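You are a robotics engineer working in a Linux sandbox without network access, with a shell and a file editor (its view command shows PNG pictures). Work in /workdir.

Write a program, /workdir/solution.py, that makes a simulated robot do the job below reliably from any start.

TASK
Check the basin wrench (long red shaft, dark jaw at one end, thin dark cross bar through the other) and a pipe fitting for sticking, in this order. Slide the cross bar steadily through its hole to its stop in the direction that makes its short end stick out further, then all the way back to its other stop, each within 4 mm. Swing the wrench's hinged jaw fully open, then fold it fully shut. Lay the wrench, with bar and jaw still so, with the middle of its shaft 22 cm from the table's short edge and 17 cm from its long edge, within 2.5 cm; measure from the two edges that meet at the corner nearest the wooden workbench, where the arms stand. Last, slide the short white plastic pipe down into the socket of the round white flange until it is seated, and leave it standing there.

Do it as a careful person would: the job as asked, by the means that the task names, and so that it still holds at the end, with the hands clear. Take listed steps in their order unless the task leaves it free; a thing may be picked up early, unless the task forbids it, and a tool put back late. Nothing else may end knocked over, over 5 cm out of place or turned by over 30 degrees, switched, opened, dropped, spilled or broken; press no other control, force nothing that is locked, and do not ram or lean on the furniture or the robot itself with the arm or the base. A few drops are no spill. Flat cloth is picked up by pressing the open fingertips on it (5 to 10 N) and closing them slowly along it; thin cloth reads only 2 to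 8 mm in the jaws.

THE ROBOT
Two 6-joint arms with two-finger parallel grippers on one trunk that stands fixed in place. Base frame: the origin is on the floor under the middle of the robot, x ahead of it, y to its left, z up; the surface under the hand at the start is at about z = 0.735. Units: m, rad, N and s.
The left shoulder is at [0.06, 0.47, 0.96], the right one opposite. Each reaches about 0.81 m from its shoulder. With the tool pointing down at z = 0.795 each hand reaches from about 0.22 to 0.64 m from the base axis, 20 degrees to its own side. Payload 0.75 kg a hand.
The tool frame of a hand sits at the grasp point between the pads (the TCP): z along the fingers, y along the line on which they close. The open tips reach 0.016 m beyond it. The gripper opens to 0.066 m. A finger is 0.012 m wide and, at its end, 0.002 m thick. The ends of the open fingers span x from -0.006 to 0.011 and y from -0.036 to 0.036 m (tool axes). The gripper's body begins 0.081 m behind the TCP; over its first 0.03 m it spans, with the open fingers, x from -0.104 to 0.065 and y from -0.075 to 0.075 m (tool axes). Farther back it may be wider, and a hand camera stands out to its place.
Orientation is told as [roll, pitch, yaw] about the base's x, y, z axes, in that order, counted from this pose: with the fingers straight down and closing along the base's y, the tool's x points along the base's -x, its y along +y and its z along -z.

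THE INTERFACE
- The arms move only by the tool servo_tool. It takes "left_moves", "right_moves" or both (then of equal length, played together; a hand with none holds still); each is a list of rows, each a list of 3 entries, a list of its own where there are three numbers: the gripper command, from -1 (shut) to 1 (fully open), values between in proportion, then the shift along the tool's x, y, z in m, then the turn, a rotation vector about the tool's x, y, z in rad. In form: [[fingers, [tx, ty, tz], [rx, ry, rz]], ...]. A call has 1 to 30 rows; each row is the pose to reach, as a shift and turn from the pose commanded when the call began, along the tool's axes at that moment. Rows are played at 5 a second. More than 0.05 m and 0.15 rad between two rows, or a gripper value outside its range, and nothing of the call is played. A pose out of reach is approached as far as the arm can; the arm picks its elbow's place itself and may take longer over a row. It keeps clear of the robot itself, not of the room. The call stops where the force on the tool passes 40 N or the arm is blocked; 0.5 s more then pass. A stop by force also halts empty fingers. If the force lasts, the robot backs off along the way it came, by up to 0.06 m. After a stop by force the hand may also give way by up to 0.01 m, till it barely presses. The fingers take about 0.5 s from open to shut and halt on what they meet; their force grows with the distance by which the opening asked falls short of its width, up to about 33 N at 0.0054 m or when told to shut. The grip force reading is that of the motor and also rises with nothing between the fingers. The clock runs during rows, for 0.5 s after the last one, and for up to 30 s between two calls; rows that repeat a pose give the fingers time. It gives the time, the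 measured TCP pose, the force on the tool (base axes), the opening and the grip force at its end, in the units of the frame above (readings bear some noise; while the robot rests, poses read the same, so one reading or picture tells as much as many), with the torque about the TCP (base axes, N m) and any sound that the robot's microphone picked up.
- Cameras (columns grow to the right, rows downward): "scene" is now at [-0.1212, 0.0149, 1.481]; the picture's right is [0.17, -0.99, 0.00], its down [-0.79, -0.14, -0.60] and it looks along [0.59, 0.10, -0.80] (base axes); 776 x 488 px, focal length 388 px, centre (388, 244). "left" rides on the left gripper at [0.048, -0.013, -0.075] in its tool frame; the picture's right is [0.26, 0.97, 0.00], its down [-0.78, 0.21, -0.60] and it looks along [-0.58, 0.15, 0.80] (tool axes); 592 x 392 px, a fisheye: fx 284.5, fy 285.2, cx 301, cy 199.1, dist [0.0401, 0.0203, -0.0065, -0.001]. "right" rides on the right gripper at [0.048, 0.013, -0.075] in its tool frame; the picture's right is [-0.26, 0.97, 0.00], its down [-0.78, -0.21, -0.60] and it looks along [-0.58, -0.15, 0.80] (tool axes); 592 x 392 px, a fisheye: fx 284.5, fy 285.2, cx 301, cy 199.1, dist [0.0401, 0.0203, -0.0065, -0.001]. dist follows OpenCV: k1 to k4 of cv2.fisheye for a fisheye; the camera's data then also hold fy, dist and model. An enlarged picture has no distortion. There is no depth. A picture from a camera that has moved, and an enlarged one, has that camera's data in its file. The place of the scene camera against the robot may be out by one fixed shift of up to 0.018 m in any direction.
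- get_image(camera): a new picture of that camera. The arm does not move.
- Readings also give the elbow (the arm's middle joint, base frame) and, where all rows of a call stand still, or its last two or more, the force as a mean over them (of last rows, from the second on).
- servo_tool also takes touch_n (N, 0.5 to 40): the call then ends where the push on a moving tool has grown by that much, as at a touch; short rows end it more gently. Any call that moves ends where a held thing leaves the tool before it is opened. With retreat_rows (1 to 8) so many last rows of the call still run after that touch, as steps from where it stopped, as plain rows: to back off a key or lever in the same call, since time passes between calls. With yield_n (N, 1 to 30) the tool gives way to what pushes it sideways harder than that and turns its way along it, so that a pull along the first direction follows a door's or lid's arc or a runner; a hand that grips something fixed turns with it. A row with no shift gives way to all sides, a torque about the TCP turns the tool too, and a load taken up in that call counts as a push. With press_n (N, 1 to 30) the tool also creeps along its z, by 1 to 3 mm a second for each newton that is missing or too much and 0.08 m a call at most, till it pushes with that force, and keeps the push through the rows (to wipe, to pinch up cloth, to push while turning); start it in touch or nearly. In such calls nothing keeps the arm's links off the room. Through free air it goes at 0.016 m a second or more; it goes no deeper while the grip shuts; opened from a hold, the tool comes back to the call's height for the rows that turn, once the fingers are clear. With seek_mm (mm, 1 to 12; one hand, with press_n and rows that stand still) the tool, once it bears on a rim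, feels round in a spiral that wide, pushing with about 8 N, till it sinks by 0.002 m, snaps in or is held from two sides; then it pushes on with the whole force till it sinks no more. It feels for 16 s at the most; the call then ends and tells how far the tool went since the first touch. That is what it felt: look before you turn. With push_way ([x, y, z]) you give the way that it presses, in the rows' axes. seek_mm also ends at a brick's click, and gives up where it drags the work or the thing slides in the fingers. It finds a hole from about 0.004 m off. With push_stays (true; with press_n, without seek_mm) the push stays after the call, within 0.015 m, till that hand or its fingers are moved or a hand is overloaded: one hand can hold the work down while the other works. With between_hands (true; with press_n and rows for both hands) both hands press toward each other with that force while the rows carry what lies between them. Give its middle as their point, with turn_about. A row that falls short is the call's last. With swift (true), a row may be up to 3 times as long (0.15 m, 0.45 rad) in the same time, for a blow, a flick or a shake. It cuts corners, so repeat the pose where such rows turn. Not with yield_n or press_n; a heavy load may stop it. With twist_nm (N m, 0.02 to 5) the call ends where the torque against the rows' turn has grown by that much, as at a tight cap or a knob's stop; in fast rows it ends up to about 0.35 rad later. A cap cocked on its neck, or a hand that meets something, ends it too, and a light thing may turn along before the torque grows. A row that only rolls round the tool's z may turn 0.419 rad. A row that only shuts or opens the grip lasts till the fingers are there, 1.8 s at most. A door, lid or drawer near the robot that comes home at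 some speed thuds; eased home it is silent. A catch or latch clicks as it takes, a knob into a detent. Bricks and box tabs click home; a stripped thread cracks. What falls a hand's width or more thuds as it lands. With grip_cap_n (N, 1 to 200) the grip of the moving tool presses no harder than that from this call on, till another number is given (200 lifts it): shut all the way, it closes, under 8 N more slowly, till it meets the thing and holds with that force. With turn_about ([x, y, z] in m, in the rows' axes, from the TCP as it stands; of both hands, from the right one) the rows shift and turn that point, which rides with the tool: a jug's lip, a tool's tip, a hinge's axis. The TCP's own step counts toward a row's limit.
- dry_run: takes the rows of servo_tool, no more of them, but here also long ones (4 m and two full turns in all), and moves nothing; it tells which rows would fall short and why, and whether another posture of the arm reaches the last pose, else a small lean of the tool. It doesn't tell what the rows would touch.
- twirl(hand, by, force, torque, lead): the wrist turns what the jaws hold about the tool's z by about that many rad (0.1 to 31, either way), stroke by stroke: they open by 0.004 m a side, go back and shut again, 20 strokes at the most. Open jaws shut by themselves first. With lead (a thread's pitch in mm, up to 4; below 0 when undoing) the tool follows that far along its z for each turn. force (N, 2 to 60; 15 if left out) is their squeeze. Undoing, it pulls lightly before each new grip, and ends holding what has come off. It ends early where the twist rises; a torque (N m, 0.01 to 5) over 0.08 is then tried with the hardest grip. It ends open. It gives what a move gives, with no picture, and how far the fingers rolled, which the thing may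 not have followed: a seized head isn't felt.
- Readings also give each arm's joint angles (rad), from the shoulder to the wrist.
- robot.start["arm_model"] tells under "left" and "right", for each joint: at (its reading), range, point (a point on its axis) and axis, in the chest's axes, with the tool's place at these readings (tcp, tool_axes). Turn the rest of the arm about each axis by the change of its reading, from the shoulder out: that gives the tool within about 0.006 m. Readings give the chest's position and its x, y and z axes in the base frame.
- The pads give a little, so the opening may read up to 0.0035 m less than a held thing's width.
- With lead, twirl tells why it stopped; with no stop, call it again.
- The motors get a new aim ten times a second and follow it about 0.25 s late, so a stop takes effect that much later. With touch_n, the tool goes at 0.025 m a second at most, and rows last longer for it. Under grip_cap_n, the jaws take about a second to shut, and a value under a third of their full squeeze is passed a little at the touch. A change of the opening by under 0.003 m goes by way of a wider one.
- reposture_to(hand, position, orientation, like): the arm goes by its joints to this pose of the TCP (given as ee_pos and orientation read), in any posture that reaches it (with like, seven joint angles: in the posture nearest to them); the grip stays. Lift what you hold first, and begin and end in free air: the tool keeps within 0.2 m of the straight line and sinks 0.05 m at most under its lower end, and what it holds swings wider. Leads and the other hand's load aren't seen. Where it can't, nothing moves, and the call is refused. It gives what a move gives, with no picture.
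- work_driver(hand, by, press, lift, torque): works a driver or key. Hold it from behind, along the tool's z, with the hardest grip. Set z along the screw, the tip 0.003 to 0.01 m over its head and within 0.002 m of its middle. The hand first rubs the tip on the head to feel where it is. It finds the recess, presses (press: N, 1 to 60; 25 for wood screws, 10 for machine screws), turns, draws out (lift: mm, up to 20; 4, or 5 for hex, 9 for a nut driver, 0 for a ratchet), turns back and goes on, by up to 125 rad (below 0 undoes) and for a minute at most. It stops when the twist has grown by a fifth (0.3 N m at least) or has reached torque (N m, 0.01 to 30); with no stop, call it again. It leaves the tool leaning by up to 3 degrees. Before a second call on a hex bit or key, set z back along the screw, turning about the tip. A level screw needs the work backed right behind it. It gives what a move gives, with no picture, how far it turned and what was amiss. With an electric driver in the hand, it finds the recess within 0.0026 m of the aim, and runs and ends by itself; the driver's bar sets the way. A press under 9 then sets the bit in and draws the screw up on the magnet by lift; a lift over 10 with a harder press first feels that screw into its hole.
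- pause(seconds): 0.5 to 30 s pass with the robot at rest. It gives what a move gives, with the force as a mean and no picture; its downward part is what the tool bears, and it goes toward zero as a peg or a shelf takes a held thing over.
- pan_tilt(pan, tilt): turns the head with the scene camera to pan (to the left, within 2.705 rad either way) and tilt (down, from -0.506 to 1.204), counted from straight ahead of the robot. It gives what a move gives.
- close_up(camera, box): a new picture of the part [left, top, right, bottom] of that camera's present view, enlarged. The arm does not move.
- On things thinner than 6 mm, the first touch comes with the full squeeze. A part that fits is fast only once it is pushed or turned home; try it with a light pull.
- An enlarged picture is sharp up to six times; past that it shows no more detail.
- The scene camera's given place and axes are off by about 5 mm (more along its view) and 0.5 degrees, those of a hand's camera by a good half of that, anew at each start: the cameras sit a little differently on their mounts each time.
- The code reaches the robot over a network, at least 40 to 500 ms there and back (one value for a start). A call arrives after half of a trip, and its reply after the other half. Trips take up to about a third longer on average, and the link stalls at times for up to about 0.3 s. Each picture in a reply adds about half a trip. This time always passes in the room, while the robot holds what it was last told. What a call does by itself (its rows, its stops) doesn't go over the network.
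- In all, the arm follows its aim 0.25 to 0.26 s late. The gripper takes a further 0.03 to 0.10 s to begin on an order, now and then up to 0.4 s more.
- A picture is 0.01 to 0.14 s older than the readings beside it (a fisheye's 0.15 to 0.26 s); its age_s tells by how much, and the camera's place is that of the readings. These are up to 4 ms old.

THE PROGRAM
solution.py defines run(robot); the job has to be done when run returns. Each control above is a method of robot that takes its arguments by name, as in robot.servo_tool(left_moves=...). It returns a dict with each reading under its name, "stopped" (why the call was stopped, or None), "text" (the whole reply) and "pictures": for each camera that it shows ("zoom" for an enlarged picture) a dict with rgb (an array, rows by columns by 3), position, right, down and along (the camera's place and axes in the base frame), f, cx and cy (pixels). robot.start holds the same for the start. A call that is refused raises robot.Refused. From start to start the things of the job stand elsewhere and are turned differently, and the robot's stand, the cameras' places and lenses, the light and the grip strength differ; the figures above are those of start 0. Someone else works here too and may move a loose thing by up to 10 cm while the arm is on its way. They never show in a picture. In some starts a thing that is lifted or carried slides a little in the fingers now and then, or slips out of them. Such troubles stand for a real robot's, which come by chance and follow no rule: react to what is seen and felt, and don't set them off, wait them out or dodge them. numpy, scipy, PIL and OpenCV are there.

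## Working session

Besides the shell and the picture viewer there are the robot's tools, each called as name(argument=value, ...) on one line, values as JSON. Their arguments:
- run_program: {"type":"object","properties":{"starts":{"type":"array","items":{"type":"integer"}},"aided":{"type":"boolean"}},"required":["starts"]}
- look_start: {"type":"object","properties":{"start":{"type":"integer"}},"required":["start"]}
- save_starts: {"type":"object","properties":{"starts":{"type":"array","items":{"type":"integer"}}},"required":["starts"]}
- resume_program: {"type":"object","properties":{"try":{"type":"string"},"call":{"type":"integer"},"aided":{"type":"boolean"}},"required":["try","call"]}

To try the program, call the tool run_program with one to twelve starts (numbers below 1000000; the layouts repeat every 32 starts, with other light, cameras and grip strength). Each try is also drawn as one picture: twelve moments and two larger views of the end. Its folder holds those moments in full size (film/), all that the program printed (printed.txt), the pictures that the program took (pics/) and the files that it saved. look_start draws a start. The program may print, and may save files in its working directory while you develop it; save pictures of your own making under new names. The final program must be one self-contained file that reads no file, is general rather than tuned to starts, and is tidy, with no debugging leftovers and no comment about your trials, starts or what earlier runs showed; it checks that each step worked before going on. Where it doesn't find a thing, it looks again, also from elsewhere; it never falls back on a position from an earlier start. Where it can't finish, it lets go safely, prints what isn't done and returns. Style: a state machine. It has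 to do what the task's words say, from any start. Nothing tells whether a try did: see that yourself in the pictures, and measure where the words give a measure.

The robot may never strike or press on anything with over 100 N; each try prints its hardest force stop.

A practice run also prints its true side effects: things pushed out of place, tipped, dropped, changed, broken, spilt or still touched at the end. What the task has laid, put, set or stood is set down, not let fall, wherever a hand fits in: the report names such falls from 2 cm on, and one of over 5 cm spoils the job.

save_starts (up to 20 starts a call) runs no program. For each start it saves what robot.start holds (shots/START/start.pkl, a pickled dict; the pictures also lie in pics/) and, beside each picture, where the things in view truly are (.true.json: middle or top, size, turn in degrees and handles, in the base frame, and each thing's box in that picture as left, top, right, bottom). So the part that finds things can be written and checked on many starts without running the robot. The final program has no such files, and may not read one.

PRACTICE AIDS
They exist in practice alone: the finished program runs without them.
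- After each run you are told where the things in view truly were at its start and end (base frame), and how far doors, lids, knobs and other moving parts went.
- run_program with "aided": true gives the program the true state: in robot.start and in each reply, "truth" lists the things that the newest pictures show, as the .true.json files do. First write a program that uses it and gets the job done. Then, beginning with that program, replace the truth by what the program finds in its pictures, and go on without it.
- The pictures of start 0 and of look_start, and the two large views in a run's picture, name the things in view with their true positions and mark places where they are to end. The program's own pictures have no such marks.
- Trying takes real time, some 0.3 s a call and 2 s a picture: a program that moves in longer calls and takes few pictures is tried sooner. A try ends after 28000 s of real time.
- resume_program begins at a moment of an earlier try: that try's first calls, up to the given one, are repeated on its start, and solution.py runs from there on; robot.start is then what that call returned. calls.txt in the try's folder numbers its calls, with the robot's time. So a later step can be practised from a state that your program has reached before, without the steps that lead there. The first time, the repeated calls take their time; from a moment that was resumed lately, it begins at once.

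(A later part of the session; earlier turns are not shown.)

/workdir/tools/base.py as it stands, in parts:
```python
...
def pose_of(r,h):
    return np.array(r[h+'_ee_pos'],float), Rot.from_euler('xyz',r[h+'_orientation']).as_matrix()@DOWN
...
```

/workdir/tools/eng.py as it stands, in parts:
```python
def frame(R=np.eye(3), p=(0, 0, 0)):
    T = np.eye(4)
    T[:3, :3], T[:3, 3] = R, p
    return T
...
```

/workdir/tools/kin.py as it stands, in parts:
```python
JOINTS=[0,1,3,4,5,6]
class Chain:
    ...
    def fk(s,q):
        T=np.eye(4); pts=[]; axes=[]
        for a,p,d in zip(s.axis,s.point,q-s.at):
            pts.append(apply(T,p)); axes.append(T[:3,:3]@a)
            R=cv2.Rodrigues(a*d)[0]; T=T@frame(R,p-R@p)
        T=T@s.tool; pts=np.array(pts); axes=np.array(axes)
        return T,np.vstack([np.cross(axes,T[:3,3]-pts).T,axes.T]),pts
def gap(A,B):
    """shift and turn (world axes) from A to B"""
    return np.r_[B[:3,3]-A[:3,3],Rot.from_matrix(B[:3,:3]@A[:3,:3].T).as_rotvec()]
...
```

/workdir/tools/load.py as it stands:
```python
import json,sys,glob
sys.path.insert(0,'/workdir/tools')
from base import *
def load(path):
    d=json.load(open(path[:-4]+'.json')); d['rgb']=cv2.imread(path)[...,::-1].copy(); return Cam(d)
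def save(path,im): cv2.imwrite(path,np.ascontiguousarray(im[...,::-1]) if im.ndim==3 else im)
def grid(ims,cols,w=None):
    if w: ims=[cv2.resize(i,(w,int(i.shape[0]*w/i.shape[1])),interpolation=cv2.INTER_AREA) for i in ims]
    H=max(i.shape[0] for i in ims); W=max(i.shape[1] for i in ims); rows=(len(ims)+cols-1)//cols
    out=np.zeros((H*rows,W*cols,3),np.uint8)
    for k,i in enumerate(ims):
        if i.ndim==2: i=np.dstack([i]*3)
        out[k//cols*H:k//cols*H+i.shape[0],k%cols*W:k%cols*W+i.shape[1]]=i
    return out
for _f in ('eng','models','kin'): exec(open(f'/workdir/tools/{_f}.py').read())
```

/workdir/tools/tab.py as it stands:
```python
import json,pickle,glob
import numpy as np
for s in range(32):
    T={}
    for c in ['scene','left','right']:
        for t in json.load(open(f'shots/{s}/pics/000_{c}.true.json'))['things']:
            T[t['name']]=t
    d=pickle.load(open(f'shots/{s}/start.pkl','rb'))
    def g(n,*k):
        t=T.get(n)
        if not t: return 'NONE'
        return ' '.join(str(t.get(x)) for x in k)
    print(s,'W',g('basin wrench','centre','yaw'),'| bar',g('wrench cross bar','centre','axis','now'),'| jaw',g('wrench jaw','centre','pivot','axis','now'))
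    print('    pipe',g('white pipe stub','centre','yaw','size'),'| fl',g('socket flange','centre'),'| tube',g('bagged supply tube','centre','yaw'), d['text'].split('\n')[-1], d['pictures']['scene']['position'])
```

```bash
cd /workdir; python3 tools/tab.py; cat scratch/e3.py; cat scratch/e4.py; python3 -c "
import pickle
s=pickle.load(open('shots/0/start.pkl','rb'))
print(s.keys()); print(s['arm_model'])"; cat shots/0/pics/*scene.true.json | head -c 3000
```

```text
0 W [0.373, 0.048, 0.745] 46.0 | bar [0.262, -0.024, 0.744] [0.72, -0.69, 0.0] 0.008 | jaw [0.481, 0.143, 0.746] [0.468, 0.152, 0.745] [0.0, 0.0, 1.0] 0.2
    pipe [0.425, -0.033, 0.746] -32.0 [0.11, 0.021, 0.021] | fl [0.511, 0.026, 0.751] | tube [0.379, 0.251, 0.745] 43.0 head pan, tilt: [0.171, 0.925] [-0.1212  0.0149  1.481 ]
1 W [0.353, 0.162, 0.745] 46.0 | bar [0.243, 0.091, 0.744] [0.72, -0.69, 0.0] 0.008 | jaw [0.462, 0.258, 0.746] [0.448, 0.267, 0.745] [0.0, 0.0, 1.0] 0.2
    pipe [0.358, -0.076, 0.746] 89.0 [0.11, 0.021, 0.021] | fl [0.419, 0.059, 0.751] | tube [0.344, 0.286, 0.745] 43.0 head pan, tilt: [-0.29, 1.021] [-0.1307 -0.0228  1.4729]
2 W [0.36, 0.174, 0.745] 46.0 | bar [0.25, 0.102, 0.744] [0.72, -0.69, 0.0] 0.008 | jaw [0.469, 0.269, 0.746] [0.455, 0.278, 0.745] [0.0, 0.0, 1.0] 0.2
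    pipe [0.423, -0.058, 0.746] -161.0 [0.11, 0.021, 0.021] | fl [0.419, 0.078, 0.751] | tube [0.344, 0.286, 0.745] 43.0 head pan, tilt: [-0.101, 1.096] [-0.1341 -0.0074  1.4672]
3 W [0.41, 0.157, 0.745] 46.0 | bar [0.299, 0.085, 0.745] [0.72, -0.69, -0.03] 0.008 | jaw [0.518, 0.252, 0.746] [0.505, 0.261, 0.745] [0.02, -0.03, 1.0] 0.2
    pipe [0.429, -0.155, 0.746] 11.0 [0.11, 0.021, 0.021] | fl [0.436, 0.045, 0.751] | tube [0.379, 0.251, 0.745] 43.0 head pan, tilt: [-0.182, 0.998] [-0.1269 -0.0147  1.4747]
4 W [0.343, 0.072, 0.745] 46.0 | bar [0.232, 0.001, 0.744] [0.72, -0.69, 0.0] 0.008 | jaw [0.451, 0.168, 0.746] [0.438, 0.177, 0.745] [0.0, 0.0, 1.0] 0.2
    pipe [0.368, -0.037, 0.746] 60.0 [0.11, 0.021, 0.021] | fl [0.447, 0.071, 0.751] | tube [0.344, 0.286, 0.745] 43.0 head pan, tilt: [0.347, 1.189] [-0.1461  0.0221  1.4608]
5 W [0.376, -0.108, 0.745] 1.0 | bar [0.248, -0.08, 0.744] [0.02, -1.0, 0.0] 0.008 | jaw [0.521, -0.117, 0.746] [0.517, -0.101, 0.745] [-0.01, 0.0, 1.0] 0.2
    pipe [0.252, -0.333, 0.746] -4.0 [0.11, 0.021, 0.021] | fl [0.38, -0.293, 0.751] | tube [0.445, -0.041, 0.745] -2.0 head pan, tilt: [-0.658, 0.939] [-0.1388 -0.0526  1.4798]
6 W [0.365, 0.139, 0.745] 46.0 | bar [0.255, 0.068, 0.744] [0.72, -0.69, 0.0] 0.008 | jaw [0.473, 0.234, 0.746] [0.46, 0.243, 0.745] [0.0, 0.0, 1.0] 0.2
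    pipe [0.414, -0.104, 0.746] 50.0 [0.11, 0.021, 0.021] | fl [0.47, 0.03, 0.751] | tube [0.379, 0.251, 0.745] 43.0 head pan, tilt: [-0.206, 1.075] [-0.1335 -0.0155  1.4688]
7 W [0.352, 0.062, 0.745] 46.0 | bar [0.241, -0.009, 0.744] [0.72, -0.69, 0.0] 0.008 | jaw [0.46, 0.157, 0.746] [0.447, 0.166, 0.745] [0.0, 0.0, 1.0] 0.2
    pipe [0.412, -0.135, 0.746] 87.0 [0.11, 0.021, 0.021] | fl [0.453, 0.021, 0.751] | tube [0.379, 0.251, 0.745] 43.0 head pan, tilt: [-0.379, 0.995] [-0.131  -0.0303  1.4751]
8 W [0.386, 0.075, 0.745] 46.0 | bar [0.275, 0.003, 0.744] [0.72, -0.69, 0.0] 0.008 | jaw [0.494, 0.17, 0.746] [0.481, 0.179, 0.745] [0.0, 0.0, 1.0] 0.2
    pipe [0.456, -0.203, 0.746] 134.0 [0.11, 0.021, 0.021] | fl [0.462, 0.018, 0.751] | tube [0.379, 0.251, 0.745] 43.0 head pan, tilt: [-0.058, 0.941] [-0.1212 -0.0049  1.4796]
9 W [0.39, 0.075, 0.745] 46.0 | bar [0.279, 0.003, 0.744] [0.72, -0.69, 0.0] 0.008 | jaw [0.498, 0.17, 0.746] [0.485, 0.179, 0.745] [0.0, 0.0, 1.0] 0.2
    pipe [0.387, -0.086, 0.746] -31.0 [0.11, 0.021, 0.021] | fl [0.495, -0.028, 0.751] | tube [0.379, 0.251, 0.745] 43.0 head pan, tilt: [0.03, 1.1] [-0.1341  0.0022  1.467 ]
10 W [0.433, 0.149, 0.745] 46.0 | bar [0.323, 0.077, 0.744] [0.72, -0.69, -0.02] 0.008 | jaw [0.542, 0.244, 0.746] [0.528, 0.253, 0.745] [0.01, -0.02, 1.0] 0.2
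    pipe [0.3, -0.055, 0.746] -35.0 [0.11, 0.021, 0.021] | fl [0.451, -0.003, 0.751] | tube [0.379, 0.251, 0.745] 43.0 head pan, tilt: [0.393, 0.915] [-0.1259  0.0336  1.4819]
11 W [0.346, 0.08, 0.745] 46.0 | bar [0.235, 0.009, 0.744] [0.72, -0.69, 0.0] 0.008 | jaw [0.454, 0.176, 0.746] [0.441, 0.185, 0.745] [0.0, 0.0, 1.0] 0.2
    pipe [0.348, -0.066, 0.746] -176.0 [0.11, 0.021, 0.021] | fl [0.47, 0.016, 0.751] | tube [0.379, 0.251, 0.745] 43.0 head pan, tilt: [-0.272, 0.913] [-0.1222 -0.0237  1.4821]
12 W [0.352, 0.134, 0.745] 46.0 | bar [0.241, 0.063, 0.744] [0.72, -0.69, 0.0] 0.008 | jaw [0.46, 0.229, 0.746] [0.447, 0.238, 0.745] [0.0, 0.0, 1.0] 0.2
    pipe [0.351, -0.069, 0.746] 53.0 [0.11, 0.021, 0.021] | fl [0.501, -0.068, 0.751] | tube [0.379, 0.251, 0.745] 43.0 head pan, tilt: [-0.265, 1.03] [-0.1309 -0.0206  1.4722]
13 W [0.342, 0.094, 0.745] 46.0 | bar [0.231, 0.023, 0.744] [0.72, -0.69, 0.0] 0.008 | jaw [0.45, 0.19, 0.746] [0.437, 0.199, 0.745] [0.0, 0.0, 1.0] 0.2
    pipe [0.438, -0.064, 0.746] -138.0 [0.11, 0.021, 0.021] | fl [0.438, 0.071, 0.751] | tube [0.344, 0.286, 0.745] 43.0 head pan, tilt: [0.456, 1.173] [-0.1474  0.0292  1.4619]
14 W [0.378, 0.114, 0.745] 46.0 | bar [0.267, 0.042, 0.744] [0.72, -0.69, 0.0] 0.008 | jaw [0.486, 0.209, 0.746] [0.473, 0.218, 0.745] [0.0, 0.0, 1.0] 0.2
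    pipe [0.325, -0.073, 0.746] 134.0 [0.11, 0.021, 0.021] | fl [0.449, 0.015, 0.751] | tube [0.379, 0.251, 0.745] 43.0 head pan, tilt: [-0.246, 1.084] [-0.1349 -0.0183  1.4682]
15 W [0.35, 0.121, 0.745] 46.0 | bar [0.239, 0.049, 0.744] [0.72, -0.69, 0.0] 0.008 | jaw [0.458, 0.216, 0.746] [0.445, 0.225, 0.745] [0.0, 0.0, 1.0] 0.2
    pipe [0.301, -0.054, 0.746] -72.0 [0.11, 0.021, 0.021] | fl [0.512, -0.052, 0.751] | tube [0.379, 0.251, 0.745] 43.0 head pan, tilt: [0.073, 0.841] [-0.1143  0.0068  1.4884]
16 W [0.409, 0.081, 0.745] 46.0 | bar [0.298, 0.009, 0.744] [0.72, -0.69, 0.0] 0.008 | jaw [0.517, 0.176, 0.746] [0.504, 0.185, 0.745] [0.0, 0.0, 1.0] 0.2
    pipe [0.456, -0.153, 0.746] 33.0 [0.11, 0.021, 0.021] | fl [0.453, -0.008, 0.751] | tube [0.379, 0.251, 0.745] 43.0 head pan, tilt: [0.014, 0.998] [-1.2560e-01  1.1000e-03  1.4748e+00]
17 W [0.357, 0.06, 0.745] 46.0 | bar [0.246, -0.012, 0.744] [0.72, -0.69, 0.0] 0.008 | jaw [0.465, 0.155, 0.746] [0.452, 0.164, 0.745] [0.0, 0.0, 1.0] 0.2
    pipe [0.39, -0.124, 0.746] 102.0 [0.11, 0.021, 0.021] | fl [0.447, 0.02, 0.751] | tube [0.379, 0.251, 0.745] 43.0 head pan, tilt: [-0.293, 1.054] [-0.1335 -0.0221  1.4703]
18 W [0.449, 0.064, 0.745] 46.0 | bar [0.338, -0.007, 0.744] [0.72, -0.69, 0.0] 0.008 | jaw [0.557, 0.159, 0.746] [0.544, 0.168, 0.745] [0.0, 0.0, 1.0] 0.2
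    pipe [0.394, -0.111, 0.746] -172.0 [0.11, 0.021, 0.021] | fl [0.491, -0.04, 0.751] | tube [0.379, 0.251, 0.745] 43.0 head pan, tilt: [-0.145, 0.869] [-0.1168 -0.0132  1.4859]
19 W [0.415, 0.139, 0.745] 46.0 | bar [0.304, 0.067, 0.744] [0.72, -0.69, 0.0] 0.008 | jaw [0.523, 0.234, 0.746] [0.51, 0.243, 0.745] [0.0, 0.0, 1.0] 0.2
    pipe [0.384, -0.049, 0.746] -117.0 [0.11, 0.021, 0.021] | fl [0.511, 0.026, 0.751] | tube [0.379, 0.251, 0.745] 43.0 head pan, tilt: [0.106, 1.093] [-0.1339  0.0077  1.4675]
20 W [0.415, 0.08, 0.745] 46.0 | bar [0.305, 0.009, 0.744] [0.72, -0.69, 0.0] 0.008 | jaw [0.524, 0.176, 0.746] [0.51, 0.185, 0.745] [0.0, 0.0, 1.0] 0.2
    pipe [0.396, -0.102, 0.746] 132.0 [0.11, 0.021, 0.021] | fl [0.476, -0.046, 0.751] | tube [0.379, 0.251, 0.745] 43.0 head pan, tilt: [0.049, 0.904] [-0.1185  0.0042  1.4828]
21 W [0.388, 0.085, 0.745] 46.0 | bar [0.278, 0.013, 0.744] [0.72, -0.69, 0.0] 0.008 | jaw [0.497, 0.18, 0.746] [0.484, 0.189, 0.745] [0.0, 0.0, 1.0] 0.2
    pipe [0.397, -0.049, 0.746] -57.0 [0.11, 0.021, 0.021] | fl [0.472, 0.022, 0.751] | tube [0.379, 0.251, 0.745] 43.0 head pan, tilt: [-0.103, 1.016] [-0.1274 -0.0082  1.4734]
22 W [0.342, 0.121, 0.745] 46.0 | bar [0.231, 0.05, 0.744] [0.72, -0.69, 0.0] 0.008 | jaw [0.45, 0.217, 0.746] [0.437, 0.226, 0.745] [0.0, 0.0, 1.0] 0.2
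    pipe [0.523, -0.075, 0.746] 51.0 [0.11, 0.021, 0.021] | fl [0.395, -0.008, 0.751] | tube [0.379, 0.251, 0.745] 43.0 head pan, tilt: [0.01, 0.927] [-1.2010e-01  1.0000e-03  1.4807e+00]
23 W [0.376, 0.07, 0.745] 46.0 | bar [0.265, -0.001, 0.744] [0.72, -0.69, 0.0] 0.008 | jaw [0.484, 0.166, 0.746] [0.471, 0.175, 0.745] [0.0, 0.0, 1.0] 0.2
    pipe [0.455, -0.091, 0.746] -57.0 [0.11, 0.021, 0.021] | fl [0.511, 0.026, 0.751] | tube [0.379, 0.251, 0.745] 43.0 head pan, tilt: [0.051, 1.072] [-0.1318  0.0038  1.469 ]
24 W [0.429, 0.143, 0.745] 46.0 | bar [0.318, 0.072, 0.744] [0.72, -0.69, 0.0] 0.008 | jaw [0.537, 0.238, 0.746] [0.524, 0.247, 0.745] [0.0, 0.0, 1.0] 0.1
    pipe [0.451, -0.12, 0.746] -146.0 [0.11, 0.021, 0.021] | fl [0.46, 0.031, 0.751] | tube [0.379, 0.251, 0.745] 43.0 head pan, tilt: [0.192, 0.86] [-0.1169  0.0174  1.4868]
25 W [0.377, 0.127, 0.745] 46.0 | bar [0.267, 0.055, 0.744] [0.72, -0.69, 0.0] 0.008 | jaw [0.486, 0.222, 0.746] [0.472, 0.231, 0.745] [0.0, 0.0, 1.0] 0.2
    pipe [0.403, -0.055, 0.746] 77.0 [0.11, 0.021, 0.021] | fl [0.511, 0.026, 0.751] | tube [0.379, 0.251, 0.745] 43.0 head pan, tilt: [0.471, 0.864] [-0.1255  0.0415  1.4865]
26 W [0.381, 0.068, 0.745] 46.0 | bar [0.27, -0.003, 0.744] [0.72, -0.69, 0.0] 0.008 | jaw [0.489, 0.164, 0.746] [0.476, 0.173, 0.745] [0.0, 0.0, 1.0] 0.2
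    pipe [0.4, -0.071, 0.746] -3.0 [0.11, 0.021, 0.021] | fl [0.481, 0.016, 0.751] | tube [0.379, 0.251, 0.745] 43.0 head pan, tilt: [0.202, 1.016] [-0.1286  0.0161  1.4734]
27 W [0.416, 0.094, 0.745] 46.0 | bar [0.305, 0.022, 0.744] [0.72, -0.69, 0.0] 0.008 | jaw [0.524, 0.189, 0.746] [0.511, 0.198, 0.745] [0.0, 0.0, 1.0] 0.2
    pipe [0.422, -0.142, 0.746] 41.0 [0.11, 0.021, 0.021] | fl [0.489, -0.041, 0.751] | tube [0.379, 0.251, 0.745] 43.0 head pan, tilt: [-0.075, 0.96] [-0.1228 -0.0064  1.4779]
28 W [0.427, 0.442, 0.745] 1.0 | bar [0.298, 0.47, 0.744] [0.02, -1.0, 0.0] 0.008 | jaw [0.571, 0.433, 0.746] [0.568, 0.448, 0.745] [-0.01, 0.0, 1.0] 0.2
    pipe [0.297, 0.299, 0.746] -49.0 [0.11, 0.021, 0.021] | fl [0.461, 0.283, 0.751] | tube NONE head pan, tilt: [-0.024, 0.986] [-0.1246 -0.002   1.4758]
29 W [0.362, 0.103, 0.745] 46.0 | bar [0.251, 0.031, 0.744] [0.72, -0.69, 0.0] 0.008 | jaw [0.47, 0.198, 0.746] [0.457, 0.207, 0.745] [0.0, 0.0, 1.0] 0.2
    pipe [0.355, -0.075, 0.746] 178.0 [0.11, 0.021, 0.021] | fl [0.462, 0.016, 0.751] | tube [0.379, 0.251, 0.745] 43.0 head pan, tilt: [0.093, 0.984] [-0.1248  0.0077  1.4759]
30 W [0.355, 0.104, 0.745] 46.0 | bar [0.245, 0.032, 0.744] [0.72, -0.69, 0.0] 0.008 | jaw [0.464, 0.199, 0.746] [0.45, 0.208, 0.745] [0.0, 0.0, 1.0] 0.2
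    pipe [0.382, -0.068, 0.746] 14.0 [0.11, 0.021, 0.021] | fl [0.476, 0.062, 0.751] | tube [0.344, 0.286, 0.745] 43.0 head pan, tilt: [0.391, 0.941] [-0.1276  0.0328  1.4796]
31 W [0.395, 0.129, 0.745] 46.0 | bar [0.284, 0.058, 0.744] [0.72, -0.69, 0.0] 0.008 | jaw [0.503, 0.224, 0.746] [0.49, 0.233, 0.745] [0.0, 0.0, 1.0] 0.2
    pipe [0.494, -0.069, 0.746] -35.0 [0.11, 0.021, 0.021] | fl [0.511, 0.026, 0.751] | tube [0.379, 0.251, 0.745] 43.0 head pan, tilt: [0.302, 0.942] [-0.1251  0.0255  1.4795]
import pickle
def run(robot):
    b=Bot(robot); log=[]; rng=np.random.default_rng(0)
    for h,sg in (('left',1),('right',-1)):
      ch=Chain(robot.start['arm_model'][h])
      for p,R in (([0.36,sg*0.15,0.87],DOWN),([0.42,sg*0.12,0.9],Rz(-sg*0.75)@rot([0,1,0],-1.0)@DOWN),([0.33,sg*0.42,0.87],DOWN)):
        o=Rot.from_matrix(R@DOWN).as_euler('xyz')
        q=np.array(b.last[h+'_joint angles']); qc=ik(ch,frame(R,p),q[JOINTS]); like=np.insert(qc,2,0)
        try: r=b.call('reposture_to',hand=h,position=list(p),orientation=o.tolist(),like=like.tolist())
        except robot.Refused as e: print('refused',e); continue
        print(r['text'].split('\n')[-3:],r['t'])
        def rec(tag): log.append(dict(tag=tag,h=h,qc=qc.copy(),r={k:v for k,v in b.last.items() if k not in('pictures','truth')}))
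        rec('repo'); q0=qc.copy()
        def go(qn,n,hold=0):
            nonlocal qc
            A=ch.fk(qc)[0]; rows=[]
            for i in list(range(1,n+1))+[n]*hold:
                D=inv(A)@ch.fk(qc+(qn-qc)*i/n)[0]; rows.append([1,D[:3,3].tolist(),Rot.from_matrix(D[:3,:3]).as_rotvec().tolist()])
            b.call('servo_tool',**{h+'_moves':rows}); qc=qn.copy()
        s=np.array([1,1,-1,1,1,1])
        for a,n in ((0.06,5),(-0.06,10),(0.06,4)):
            go(q0+a*s,n); rec(f'big{n}')
        b.call('pause',seconds=1); rec('pause'); b.call('pause',seconds=5); rec('pause'); b.call('pause',seconds=20); rec('pause')
        for k in range(1,15): go(q0+(0.06-0.005*k)*s,1); rec('step')
        for k in range(10): go(q0+rng.uniform(-.06,.06,6),5); rec('rand')
        o=Rot.from_matrix(R@DOWN).as_euler('xyz'); qc=q0.copy()
        r=b.call('reposture_to',hand=h,position=list(p),orientation=o.tolist(),like=like.tolist()); rec('repo')
      b.move(h,[0.3,sg*0.55,1.05],DOWN,step=0.045)
    pickle.dump(dict(log=log,model=robot.start['arm_model']),open('log.pkl','wb'))
import pickle
def run(robot):
    b=Bot(robot); log=[]
    b.move('right',[0.3,-0.55,1.05],DOWN,step=0.045)
    for h,sg in (('left',1),('right',-1)):
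        R=Rz(0.8)@rot([0,1,0],0.2)@DOWN
        b.move(h,[0.37,sg*0.02+0.05,0.82],R,hold=2)
        for g in (1,0,-1):
            b.fingers(h,g,5)
            for box in ([150,60,450,260],[0,0,592,392]):
                z=robot.close_up(camera=h,box=box)['pictures']['zoom']
                log.append(dict(h=h,r={k:v for k,v in b.last.items() if k not in('pictures','truth')},z=z))
        b.fingers(h,1,3)
        if h=='left' and robot.start['head pan, tilt'][0]<0.1:
            sc=Cam(robot.start['pictures']['scene'])
            for R in (Rz(1.57)@rot([1,0,0],-0.7)@DOWN,rot([0,1,0],0.6)@DOWN):
                b.move(h,[0.33,0.12,0.9],R,hold=2); p,R=b.pose(h); uv=sc.project(p-R[:,2]*0.09); b.zoom('scene',[uv[0]-80,uv[1]-80,uv[0]+80,uv[1]+80]); b.show(h)
        b.shift(h,[0,0,0.1]); b.move(h,[0.3,sg*0.55,1.05],DOWN,step=0.045)
    pickle.dump(dict(log=log,model=robot.start['arm_model'],start=robot.start),open('log.pkl','wb'))
dict_keys(['stopped', 'text', 't', 'left_ee_pos', 'left_orientation', 'left_force', 'left_ft_torque', 'left_grip_width', 'left_grasp_force', 'left_joint angles', 'left_elbow', 'right_ee_pos', 'right_orientation', 'right_force', 'right_ft_torque', 'right_grip_width', 'right_grasp_force', 'right_joint angles', 'right_elbow', 'chest position', 'chest axes', 'head pan, tilt', 'pictures', 'arm_model'])
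{'left': {'at': [0.72536, 0.20438, 0.0, 1.48405, -0.00017, 1.4659, 0.72431], 'range': [[-3.05433, 3.05433], [-1.81514, 1.22173], [0.0, 0.0], [0.03491, 3.10669], [-3.05433, 3.05433], [-1.8326, 2.19911], [-3.05433, 3.05433]], 'point': [[0.06, 0.47, -0.048], [0.06, 0.47, 0.0], [0.06, 0.47, 0.0], [0.1492, 0.3909, 0.2817], [0.2978, 0.2592, 0.2582], [0.3721, 0.1933, 0.2465], [0.3711, 0.1942, 0.1417]], 'axis': [[0.0, 0.0, -1.0], [0.6634, 0.7483, 0.0], [0.0, 0.0, 0.0], [0.6634, 0.7483, 0.0], [-0.7431, 0.6588, 0.1174], [0.6634, 0.7483, 0.0002], [0.0094, -0.0085, 0.9999]], 'slides': [False, False, False, False, False, False, False], 'tcp': [0.3703, 0.195, 0.0467], 'tool_axes': [[-1.0, 0.0002, 0.0086], [0.0003, 1.0, 0.0085], [-0.0086, 0.0085, -0.9999]]}, 'right': {'at': [0.91647, 0.3543, 0.0, 1.36572, -0.00122, 1.43501, 0.91438], 'range': [[-3.05433, 3.05433], [-1.81514, 1.22173], [0.0, 0.0], [0.03491, 3.10669], [-3.05433, 3.05433], [-1.8326, 2.19911], [-3.05433, 3.05433]], 'point': [[0.06, -0.47, -0.0481], [0.06, -0.47, 0.0], [0.06, -0.47, 0.0], [0.1573, -0.3431, 0.2607], [0.2777, -0.1862, 0.231], [0.3379, -0.1077, 0.2161], [0.3371, -0.1089, 0.1114]], 'axis': [[0.0, 0.0, 1.0], [-0.7934, 0.6086, 0.0], [0.0, 0.0, 0.0], [-0.7934, 0.6086, 0.0], [0.6019, 0.7846, -0.1487], [-0.7936, 0.6085, -0.0013], [-0.0073, -0.0115, -0.9999]], 'slides': [False, False, False, False, False, False, False], 'tcp': [0.3365, -0.11, 0.0164], 'tool_axes': [[-1.0, -0.0015, 0.0065], [-0.0015, 0.9999, -0.0115], [-0.0065, -0.0115, -0.9999]]}}
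{"time_s": 0.0, "things": [{"name": "wrench cross bar", "centre": [0.262, -0.024, 0.744], "moves": "slides", "axis": [0.72, -0.69, 0.0], "now": 0.008, "shut_open": [0.0, 0.03], "box": [417, 296, 456, 336]}, {"name": "wrench jaw", "centre": [0.481, 0.143, 0.746], "moves": "turns", "axis": [0.0, 0.0, 1.0], "pivot": [0.468, 0.152, 0.745], "now": 0.2, "shut_open": [0.0, 60.0], "box": [365, 221, 385, 236]}, {"name": "basin wrench", "centre": [0.373, 0.048, 0.745], "size": [0.28, 0.02, 0.022], "yaw": 46.0, "tilt": 0, "foot_top_z": [0.733, 0.757], "box": [369, 228, 452, 317]}, {"name": "white pipe stub", "centre": [0.425, -0.033, 0.746], "size": [0.11, 0.021, 0.021], "yaw": -32.0, "tilt": 0, "foot_top_z": [0.735, 0.756], "box": [427, 239, 461, 274]}, {"name": "socket flange", "centre": [0.511, 0.026, 0.751], "size": [0.09, 0.09, 0.032], "yaw": -45.0, "tilt": 0, "foot_top_z": [0.735, 0.767], "box": [405, 213, 441, 242]}, {"name": "bagged supply tube", "centre": [0.379, 0.251, 0.745], "size": [0.358, 0.058, 0.02], "yaw": 43.0, "tilt": 0, "foot_top_z": [0.735, 0.755], "box": [280, 204, 375, 320]}, {"name": "large roller wheel", "centre": [0.537, 0.104, 0.747], "moves": "turns", "axis": [0.03, 0.64, 0.77], "pivot": [0.537, 0.104, 0.747], "now": 0.7, "shut_open": [0.0, 360.0], "box": [389, 208, 399, 218]}, {"name": "rubber eraser block", "centre": [0.552, -0.177, 0.747], "size": [0.031, 0.03, 0.018], "yaw": 35.0, "tilt": 0, "foot_top_z": [0.738, 0.756]}, {"name": "square key", "centre": [0.58, -0.175, 0.742], "size": [0.047, 0.011, 0.009], "yaw": -56.0, "tilt": 0, "foot_top_z": [0.738, 0.747]}, {"name": "rubber stopper", "centre": [0.574, -0.202, 0.746], "size": [0.029, 0.029, 0.016], "yaw": 45.0, "tilt": 0, "foot_top_z": [0.738, 0.754], "box": [510, 212, 521, 221]}, {"name": "brass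 slug", "centre": [0.6, -0.157, 0.741], "size": [0.013, 0.013, 0.007], "yaw": 45.0, "tilt": 0, "foot_top_z": [0.738, 0.745]}, {"name": "carpenter pencil", "centre": [0.604, -0.139, 0.741], "size": [0.065, 0.012, 0.006], "yaw": 27.0, "tilt": 0, "foot_top_z": [0.738, 0.744]}, {"name": "steel coupler", "centre": [0.604, -0.177, 0.744], "size": [0.022, 0.022, 0.013], "yaw": 45.0, "tilt": 0, "foot_top_z": [0.738, 0.751]}, {"name": "brad box", "centre": [0.604, 0.317, 0.746], "size": [0.054, 0.036, 0.022], "yaw": 108.0, "tilt": 0, "foot_top_z": [0.735, 0.757], "box": [309, 177, 331, 194]}, {"name": "rubber washer", "centre": [0.623, -0.156, 0.74], "size": [0.016, 0.015, 0.005], "yaw": 45.0, "tilt": 0, "foot_top_z": [0.738, 0.743]}, {"name": "spline roller", "centre": [0.625, 0.099, 0.747], "size": [0.191, 0.023, 0.023], "yaw": -3.0, "tilt": 40, "foot_top_z": [0.731, 0.763], "box": [391, 165, 409, 214]}]}
```

View /workdir/start0/pics/000_scene.png

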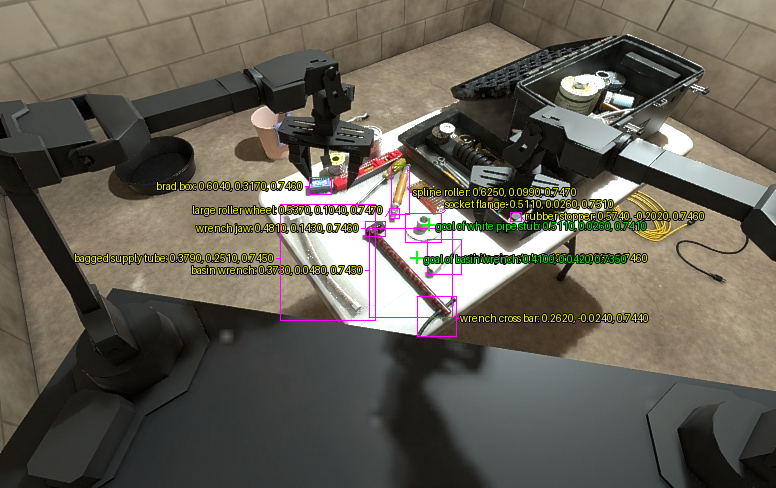

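```bash
cd /workdir; cat > scratch/h1.py <<'E'
import sys,pickle; sys.path.insert(0,'/workdir/tools')
from load import *
np.set_printoptions(suppress=True,linewidth=200)
for run in ('009_start4','009_start9'):
  D=pickle.load(open(f'runs/{run}/log.pkl','rb'))
  for h in ('left','right'):
    ch=Chain(D['model'][h]); E=[];Tq=[];Q=[];FK=[]
    for e in D['log']:
        if e['h']!=h: continue
        r=e['r']; q=np.array(r[h+'_joint angles'])[JOINTS]; T,J,_=ch.fk(q)
        FK.append(gap(T,frame(*pose_of(r,h)[::-1])))
        E.append(e['qc']-q); Tq.append(J.T@np.r_[r[h+'_force'],r[h+'_ft_torque']]); Q.append(q)
    E=np.array(E);Tq=np.array(Tq); n=len(E)//3
    print(run,h,'fk err',(np.abs(FK).max(0)*1000).round(1))
    for k in range(3):
        s=slice(k*n,(k+1)*n); out=[]
        for j in range(6):
            A=np.c_[Tq[s,j],np.ones(n)]; c=np.linalg.lstsq(A,E[s,j],rcond=None)[0]; res=E[s,j]-A@c
            out.append(f'{c[0]*1000:6.1f} {c[1]*1000:5.1f} ±{res.std()*1000:3.1f}')
        print('  ',' |'.join(out))
print(D['log'][3]['r']['text'])
E
python3 scratch/h1.py
```

```text
009_start4 left fk err [0.7 0.8 1.  2.4 3.2 2.7]
     -3.6   0.1 ±1.9 |  -4.6 -23.2 ±15.6 |  -1.7  -5.1 ±3.2 | -15.3   1.0 ±2.8 |   1.0  -0.1 ±4.5 | -12.5   0.8 ±3.2
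     -2.2  -0.0 ±1.9 |  -6.7 -15.6 ±6.3 |  -2.8  -4.4 ±2.0 |  25.9   3.3 ±10.5 |   0.1  -3.8 ±4.3 | -64.2  -1.1 ±9.7
     -9.0   1.0 ±2.2 |  -2.4 -18.9 ±11.6 |  -1.8  -5.0 ±2.5 | -11.6   0.3 ±3.4 |   1.1   1.0 ±3.9 |  -9.1   0.4 ±4.4
009_start4 right fk err [0.6 0.7 0.7 2.8 2.7 2.9]
     -4.2  -0.5 ±2.4 |  -3.7 -24.5 ±17.0 |  -1.7  -5.1 ±2.8 |  -7.4  -0.9 ±2.7 |   1.0  -0.5 ±3.6 | -20.5  -0.1 ±3.5
     -3.3   0.9 ±1.7 |  -7.0 -14.0 ±5.7 |  -2.7  -5.1 ±2.0 | -10.3   7.0 ±8.8 |  -0.9  -4.2 ±4.2 | -66.1  -4.1 ±8.4
     -8.1  -0.1 ±2.7 |  -5.0 -16.0 ±12.9 |  -1.8  -4.9 ±2.6 |  -6.9  -0.9 ±3.0 |   1.6  -0.1 ±3.2 | -25.0   0.6 ±3.7
009_start9 left fk err [0.7 0.8 0.8 2.1 2.8 2. ]
     -4.6   0.6 ±2.4 |  -4.6 -21.4 ±15.7 |  -2.1  -5.7 ±4.0 | -10.3  -0.2 ±2.9 |   1.1  -1.4 ±4.2 | -12.4   0.9 ±3.5
     -4.7   1.2 ±3.4 |  -6.0 -15.7 ±6.0 |  -3.4  -5.9 ±3.7 |  20.0   7.0 ±13.1 |   1.2  -3.7 ±7.4 | -11.4  -5.1 ±10.5
     -9.3   0.1 ±3.6 |  -2.2 -18.7 ±11.2 |  -1.8  -4.1 ±2.3 |  -4.6  -0.2 ±2.5 |   0.9  -1.1 ±4.9 | -43.8   0.4 ±3.4
009_start9 right fk err [0.7 0.6 0.8 2.5 2.6 3.1]
     -7.1  -0.4 ±2.6 |  -0.5 -24.4 ±17.3 |  -1.8  -2.5 ±3.9 | -13.1   0.1 ±2.8 |   0.9  -4.3 ±3.8 | -14.5  -0.5 ±2.9
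     -2.6  -0.8 ±2.6 |  -6.3 -14.8 ±6.2 |  -2.7  -4.2 ±3.1 | -25.0  -2.6 ±10.7 |   1.1  -5.6 ±5.0 | -46.9   1.6 ±9.1
     -7.4  -2.7 ±3.4 |  -1.2 -14.8 ±12.8 |  -2.0  -4.9 ±3.6 |  -5.6   0.7 ±3.1 |   1.7  -0.8 ±4.7 | -20.6  -3.0 ±4.5
t: 7.4
left_ee_pos: [0.3325, 0.1288, 0.8556]
left_orientation: [0.024, 0.082, 0.025]
left_force: [-8.7, 12.2, 0.8]
left_ft_torque: [-0.21, -0.26, -0.08]
left_grip_width: 0.066
left_grasp_force: 0.1
left_joint angles: [0.874, 0.469, 0.0, 1.609, 0.054, 1.134, 0.873]
left_elbow: [0.1809, 0.3236, 1.2024]
right_ee_pos: [0.3478, -0.0637, 0.9971]
right_orientation: [-0.012, 0.007, 0.002]
right_force: [-0.8, -2.1, -0.5]
right_ft_torque: [0.11, 0.02, 0.05]
right_grip_width: 0.066
right_grasp_force: 0.1
right_joint angles: [0.955, 0.52, 0.0, 1.03, -0.002, 1.606, 0.951]
right_elbow: [0.1759, -0.3076, 1.1903]
left joints allow a turn about the tool's z of: [3.84, -2.094]
chest position: [-0.0001, -0.0001, 0.96]
chest axes: [[1.0, 0.0, 0.0], [0.0, 1.0, 0.0], [0.0, 0.0, 1.0]]
head pan, tilt: [0.03, 1.1]
```

```bash
mkdir -p /workdir/src && cd /workdir && cat > src/a_geo.py <<'E'
import time

import cv2
import numpy as np
from scipy.optimize import least_squares
from scipy.spatial.transform import Rotation

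X, Y, Z = np.eye(3)
DOWN = np.diag([-1.0, 1.0, -1.0])
TABLE = 0.735


class Trouble(Exception):
    """A step did not go as it should."""


# ---------------------------------------------------------------- geometry

def norm(v):
    return np.linalg.norm(v, axis=-1)


def unit(v):
    v = np.asarray(v, float)
    return v / (norm(v)[..., None] + 1e-12)


def turn(rotvec):
    return cv2.Rodrigues(np.array(rotvec, float))[0]


def rotvec(R):
    return Rotation.from_matrix(R).as_rotvec()


def nearest_rotation(M):
    u, _, vt = np.linalg.svd(M)
    return u @ vt


def frame(R=np.eye(3), p=(0, 0, 0)):
    T = np.eye(4)
    T[:3, :3], T[:3, 3] = R, p
    return T


def flat_frame(x, y, z, yaw):
    return frame(turn(Z * yaw), (x, y, z))


def yaw_of(T):
    return np.arctan2(T[1, 0], T[0, 0])


def wrap(angle):
    return (angle + np.pi) % (2 * np.pi) - np.pi


def apply(T, points):
    return np.asarray(points, float) @ T[:3, :3].T + T[:3, 3]


def inv(T):
    return frame(T[:3, :3].T, -T[:3, :3].T @ T[:3, 3])


def shifted(T, d):
    return frame(T[:3, :3], T[:3, 3] + d)


def nudged(T, x):
    """T shifted by x[:3] and turned about its own origin by x[3:], both in the outer axes."""
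    return frame(turn(x[3:6]) @ T[:3, :3], T[:3, 3] + x[:3])


def swung(T, point, rotation):
    """T turned about a point."""
    R = turn(rotation)
    return frame(R, point - R @ point) @ T


def gap(A, B):
    """The shift and turn that nudge A to B."""
    return np.r_[B[:3, 3] - A[:3, 3], rotvec(B[:3, :3] @ A[:3, :3].T)]


def between(A, B, step=0.01, angle=0.05):
    """Poses on the straight way from A to B, without A."""
    g = gap(A, B)
    n = int(max(1, np.ceil(norm(g[:3]) / step), np.ceil(norm(g[3:]) / angle)))
    return [nudged(A, g * i / n) for i in range(1, n + 1)]


def ring(centre, axis, radius, n=32):
    a = unit(axis)
    u = unit(np.cross(a, Z if abs(a[2]) < 0.9 else X))
    t = np.linspace(0, 2 * np.pi, n, endpoint=False)[:, None]
    return np.asarray(centre, float) + radius * (np.cos(t) * u + np.sin(t) * np.cross(a, u))


def rod(a, b, radius, n=32):
    d = np.subtract(b, a)
    return np.vstack([ring(a, d, radius, n), ring(b, d, radius, n)])


def prism(outline, z0, z1):
    return np.array([(x, y, z) for x, y in outline for z in (z0, z1)], float)


class View:
    """An enlarged (undistorted) picture with its camera."""

    def __init__(self, data):
        self.rgb = data['rgb']
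        self.f = float(data['f'])
        self.centre = np.array([data['cx'], data['cy']], float)
        axes = np.array([data['right'], data['down'], data['along']], float).T
        self.told = frame(nearest_rotation(axes), data['position'])
        self.pose = self.told
        self.joints = None
        self.blind = None
        self.features = None

    @property
    def eye(self):
        return self.pose[:3, 3]

    def local(self, points):
        return (np.asarray(points, float) - self.eye) @ self.pose[:3, :3]

    def project(self, points):
        q = self.local(points)
        return q[..., :2] / np.maximum(q[..., 2:], 0.01) * self.f + self.centre

    def local_ray(self, uv):
        m = (np.asarray(uv, float) - self.centre) / self.f
        return unit(np.concatenate([m, np.ones(m.shape[:-1] + (1,))], -1))

    def hit(self, uv, z):
        d = self.local_ray(uv) @ self.pose[:3, :3].T
        return self.eye + d * ((z - self.eye[2]) / d[..., 2])[..., None]

    def shows(self, uv, margin=3):
        size = np.array(self.rgb.shape[1::-1])
        ok = ((uv > margin) & (uv < size - 1 - margin)).all(-1)
        if self.blind is not None:
            i = np.clip(np.round(uv), 0, size - 1).astype(int)
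            ok &= ~self.blind[i[..., 1], i[..., 0]]
        return ok


E
cat > src/b_arm.py <<'E'
# ---------------------------------------------------------------- the arms

JOINTS = [0, 1, 3, 4, 5, 6]


class Chain:
    """The kinematics of one arm."""

    def __init__(self, model, chest):
        self.at = np.array(model['at'])[JOINTS]
        self.range = np.array(model['range'])[JOINTS]
        self.points = apply(chest, np.array(model['point'])[JOINTS])
        self.axes = unit(np.array(model['axis'])[JOINTS]) @ chest[:3, :3].T
        self.tool = chest @ frame(nearest_rotation(np.array(model['tool_axes']).T), model['tcp'])

    def forward(self, q):
        """The tool's pose, the Jacobian and the joints' places."""
        T = np.eye(4)
        points, axes = np.empty((2, 6, 3))
        for j, (a, p, d) in enumerate(zip(self.axes, self.points, q - self.at)):
            points[j], axes[j] = T[:3, :3] @ p + T[:3, 3], T[:3, :3] @ a
            R = turn(a * d)
            T = T @ frame(R, p - R @ p)
        T = T @ self.tool
        return T, np.vstack([np.cross(axes, T[:3, 3] - points).T, axes.T]), points

    def pose(self, q):
        return self.forward(q)[0]

    def solve(self, T, q):
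        """The joint angles near q that reach T, or None."""
        q = np.array(q, float)
        for _ in range(30):
            A, J, _ = self.forward(q)
            e = gap(A, T)
            if np.abs(e).max() < 2e-5:
                return q
            d = J.T @ np.linalg.solve(J @ J.T + 1e-6 * np.eye(6), e)
            q += d * min(1, 0.4 / np.abs(d).max())
        return None

    def margin(self, q):
        return np.minimum(q - self.range[:, 0], self.range[:, 1] - q).min()


class Arm:
    """One arm. Poses are true ones: the joints' zero errors are taken out, and their friction is aimed past."""

    def __init__(self, robot, side):
        self.robot, self.side = robot, side
        start = robot.start
        chest = frame(nearest_rotation(np.array(start['chest axes']).T), start['chest position'])
        self.chain = Chain(start['arm_model'][side], chest)
        self.zero = np.zeros(6)
        self.lag_fix = np.zeros((2, 6))
        self.fingers = 1.0
        self.read(start)
        self.lens = start['pictures'][side]
        self.told_mount = inv(self.chain.pose(self.q)) @ View(self.lens).told
        self.mount = self.told_mount
        self.blind = None
        self.lose_aim()

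    def read(self, reply):
        side = self.side
        self.reply = reply
        R = Rotation.from_euler('xyz', reply[side + '_orientation']).as_matrix() @ DOWN
        self.q = self.joints_at(frame(R, reply[side + '_ee_pos']), np.array(reply[side + '_joint angles'])[JOINTS])
        self.width = reply[side + '_grip_width']
        self.force = np.array(reply[side + '_force'], float)

    def joints_at(self, T, near):
        A, J, _ = self.chain.forward(near)
        weight = np.array([5.0, 5, 5, 1, 1, 1])
        J = J * weight[:, None]
        return near + np.linalg.solve(J.T @ J + 0.003 * np.eye(6), J.T @ (gap(A, T) * weight))

    @property
    def pose(self):
        return self.chain.pose(self.q + self.zero)

    def lags(self, q):
        """How far the aim lies from each joint as it moves down and as it moves up its range."""
        T, _, points = self.chain.forward(q)
        reach = 0.5 * (norm((points[4] - points[1])[:2]) + norm((T[:3, 3] - points[1])[:2]))
        return self.lag_fix + [[-0.003, -0.007 - 0.07 * reach, -0.013, -0.005, -0.005, -0.003],
                               [0.003, 0.0, 0.003, 0.005, 0.005, 0.003]]

    def lose_aim(self):
        self.aim = self.q + self.lags(self.q).mean(0)
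        self.aim_known = np.zeros(6, bool)

    def play(self, aims, fingers=None, **options):
        """Sends joint aims as rows. Tells whether all were played."""
        fingers = np.broadcast_to(self.fingers if fingers is None else fingers, len(aims))
        for k in range(0, len(aims), 30):
            back = inv(self.chain.pose(self.aim))
            steps = [back @ self.chain.pose(a) for a in aims[k:k + 30]]
            rows = [[float(g), D[:3, 3].tolist(), rotvec(D[:3, :3]).tolist()] for g, D in zip(fingers[k:], steps)]
            self.read(self.robot.servo_tool(**{self.side + '_moves': rows}, **options))
            self.fingers, self.aim = rows[-1][0], aims[k + len(rows) - 1]
            if self.reply['stopped'] or {'press_n', 'yield_n'} & set(options):
                self.lose_aim()
                return not self.reply['stopped']
        return True

    def run_joints(self, path, free=True, fingers=None, **options):
        """Runs through joint angles (as read). In free air the friction is learnt on the way."""
        start, aim, aims = self.q, self.aim, []
        held, way = self.q.copy(), np.zeros(6, int)
        for q in path:
            low, high = self.lags(q)
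            moves = np.abs(q - held) > 0.001
            way = np.where(moves, np.sign(q - held), way)
            target = np.where(moves, q + np.where(way > 0, high, low), aim)
            held = np.where(moves, q, held)
            g = gap(self.chain.pose(aim), self.chain.pose(target))
            n = int(max(1, np.ceil(norm(g[:3]) / 0.045), np.ceil(norm(g[3:]) / 0.14)))
            aims += [aim + (target - aim) * i / n for i in range(1, n + 1)]
            aim = target
        done = self.play(aims + [aim], fingers, **options)
        if done and free:
            self.learn(way, start)
        return done

    def learn(self, way, start):
        lags = self.lags(self.q)
        for j in np.flatnonzero(way):
            edge = int(way[j] > 0)
            error = self.aim[j] - self.q[j] - lags[edge, j]
            if self.aim_known[j]:
                self.lag_fix[edge, j] = np.clip(self.lag_fix[edge, j] + 0.7 * error, -0.03, 0.03)
            elif (self.q[j] - start[j]) * way[j] > 0.004:
                self.aim = self.aim - error * np.eye(6)[j]
                self.aim_known[j] = True

    def joint_path(self, poses, q=None):
        """True joint angles for poses in a row, or None if one is out of reach."""
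        q = self.q + self.zero if q is None else q
        path = []
        for T in poses:
            q = self.chain.solve(T, q)
            if q is None or self.chain.margin(q - self.zero) < 0.01:
                return None
            path.append(q)
        return path

    def follow(self, poses, **options):
        path = self.joint_path(poses)
        if path is None:
            raise Trouble('a pose is out of the %s arm\'s reach' % self.side)
        return self.run_joints([q - self.zero for q in path], **options)

    def go(self, T, step=0.02, within=None, **options):
        """Goes straight to T; with a tolerance, corrects till it is there."""
        done = self.follow(between(self.pose, T, step, step * 4 + 0.02), **options)
        for _ in range(5):
            g = gap(self.pose, T)
            if not done or within is None or max(norm(g[:3]), 0.08 * norm(g[3:])) < within:
                break
            done = self.follow([T], **options)
        return done

    def grip(self, opening, rows=4, **options):
        """Sets the fingers; 0 shuts them hard."""
        return self.play([self.aim] * rows, np.clip(opening / 0.033 - 1, -1, 1), **options)

    def look(self, box=(60, 0, 540, 330)):
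        view = View(self.robot.close_up(camera=self.side, box=[int(b) for b in box])['pictures']['zoom'])
        view.joints = self.joints_at(view.told @ inv(self.told_mount), self.q)
        view.blind = self.blind
        self.place(view)
        return view

    def place(self, view):
        view.pose = self.chain.pose(view.joints + self.zero) @ self.mount

    def calibrate(self, views):
        """Finds the joints' zero errors and the camera's seat from points that the views share."""
        grey = np.array([cv2.cvtColor(v.rgb, cv2.COLOR_RGB2GRAY) for v in views])
        self.blind = cv2.dilate((grey.max(0) < 75).astype(np.uint8), np.ones((11, 11))) > 0
        sift, equalise = cv2.SIFT_create(1500, contrastThreshold=0.008), cv2.createCLAHE(3, (6, 6))
        found = [sift.detectAndCompute(equalise.apply(g), (~self.blind).astype(np.uint8)) for g in grey]
        pairs = []
        for i in range(len(views)):
            for j in range(i):
                a, b = shared_points(found[i], found[j], views[i])
                pairs += [(i, j, *u, *v) for u, v in zip(views[i].local_ray(a), views[j].local_ray(b))]
        if len(pairs) < 200:
            return False
        pairs = np.array(pairs)
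        first, second = pairs[:, :2].T.astype(int)
        spread = np.array([0.002, 0.03, 0.03, 0.1, 0.1, 0.2, 0.003, 0.003, 0.003, 0.005, 0.005, 0.005])

        def misses(x):
            mount = nudged(self.told_mount, x[6:])
            T = np.array([self.chain.pose(v.joints + x[:6]) @ mount for v in views])
            a = np.einsum('nij,nj->ni', T[first, :3, :3], pairs[:, 2:5])
            b = np.einsum('nij,nj->ni', T[second, :3, :3], pairs[:, 5:8])
            base = T[first, :3, 3] - T[second, :3, 3]
            na, nb = np.cross(base, a), np.cross(base, b)
            return np.r_[(na * b).sum(1) / np.hypot(norm(na), norm(nb)) * views[0].f, 2 * x / spread]

        x = np.zeros(12)
        for scale, loss in ((10, 'soft_l1'), (3, 'soft_l1'), (1, 'cauchy')):
            fit = least_squares(misses, x, loss=loss, f_scale=scale, x_scale=spread)
            x = fit.x
        self.zero, self.mount = x[:6], nudged(self.told_mount, x[6:])
        for view in views:
            view.blind = self.blind
            self.place(view)
        log('calibrated', self.side, len(pairs), np.degrees(x[:6]).round(2), (x[6:9] * 1000).round(1), np.degrees(x[9:]).round(2), np.median(np.abs(fit.fun)).round(2))
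        return np.median(np.abs(fit.fun)) < 0.5


def shared_points(first, second, view):
    """The pixels of two pictures that show the same points."""
    none = np.zeros((2, 0, 2))
    if min(len(first[0]), len(second[0])) < 15:
        return none
    good = [a for a, b in cv2.BFMatcher().knnMatch(first[1], second[1], k=2) if a.distance < 0.75 * b.distance]
    if len(good) < 15:
        return none
    a = np.array([first[0][m.queryIdx].pt for m in good])
    b = np.array([second[0][m.trainIdx].pt for m in good])
    K = np.array([[view.f, 0, view.centre[0]], [0, view.f, view.centre[1]], [0, 0, 1]])
    ok = cv2.findEssentialMat(a, b, K, cv2.RANSAC, 0.999, 0.8)[1]
    if ok is None or ok.sum() < 12:
        return none
    keep = np.flatnonzero(ok)[::max(1, int(ok.sum()) // 80)]
    return a[keep], b[keep]


E
cat > src/z_dev.py <<'E'
import pickle
np.set_printoptions(suppress=True, linewidth=200)
def log(*a): print(*a)
def truth(reply, name):
    for t in reply.get('truth', []):
        if t['name'] == name: return t
E
python3 - <<'E'
import json
print(json.load(open('/workdir/runs/010_start9/pics/'+sorted(__import__('os').listdir('/workdir/runs/010_start9/pics'))[-2])))
E
ls runs/010_start9 runs/010_start9/pics | head -40
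```

```text
{'position': [0.3338, -0.012, 0.8961], 'right': [-0.4892, 0.8691, -0.0718], 'down': [0.7793, 0.4726, 0.4117], 'along': [0.3918, 0.1454, -0.9085], 'f': 138.0, 'cx': 295.8, 'cy': 295.8, 'age_s': 0.187}
runs/010_start9:
calls.txt
film
film.png
log.pkl
pics
printed.txt
solution.py

runs/010_start9/pics:
000_left.json
000_left.png
000_right.json
000_right.png
000_scene.json
000_scene.png
005_zoom.json
005_zoom.png
006_zoom.json
006_zoom.png
008_zoom.json
008_zoom.png
009_zoom.json
009_zoom.png
012_zoom.json
012_zoom.png
013_zoom.json
013_zoom.png
016_zoom.json
016_zoom.png
019_zoom.json
019_zoom.png
026_zoom.json
026_zoom.png
027_zoom.json
027_zoom.png
029_zoom.json
029_zoom.png
030_zoom.json
030_zoom.png
```

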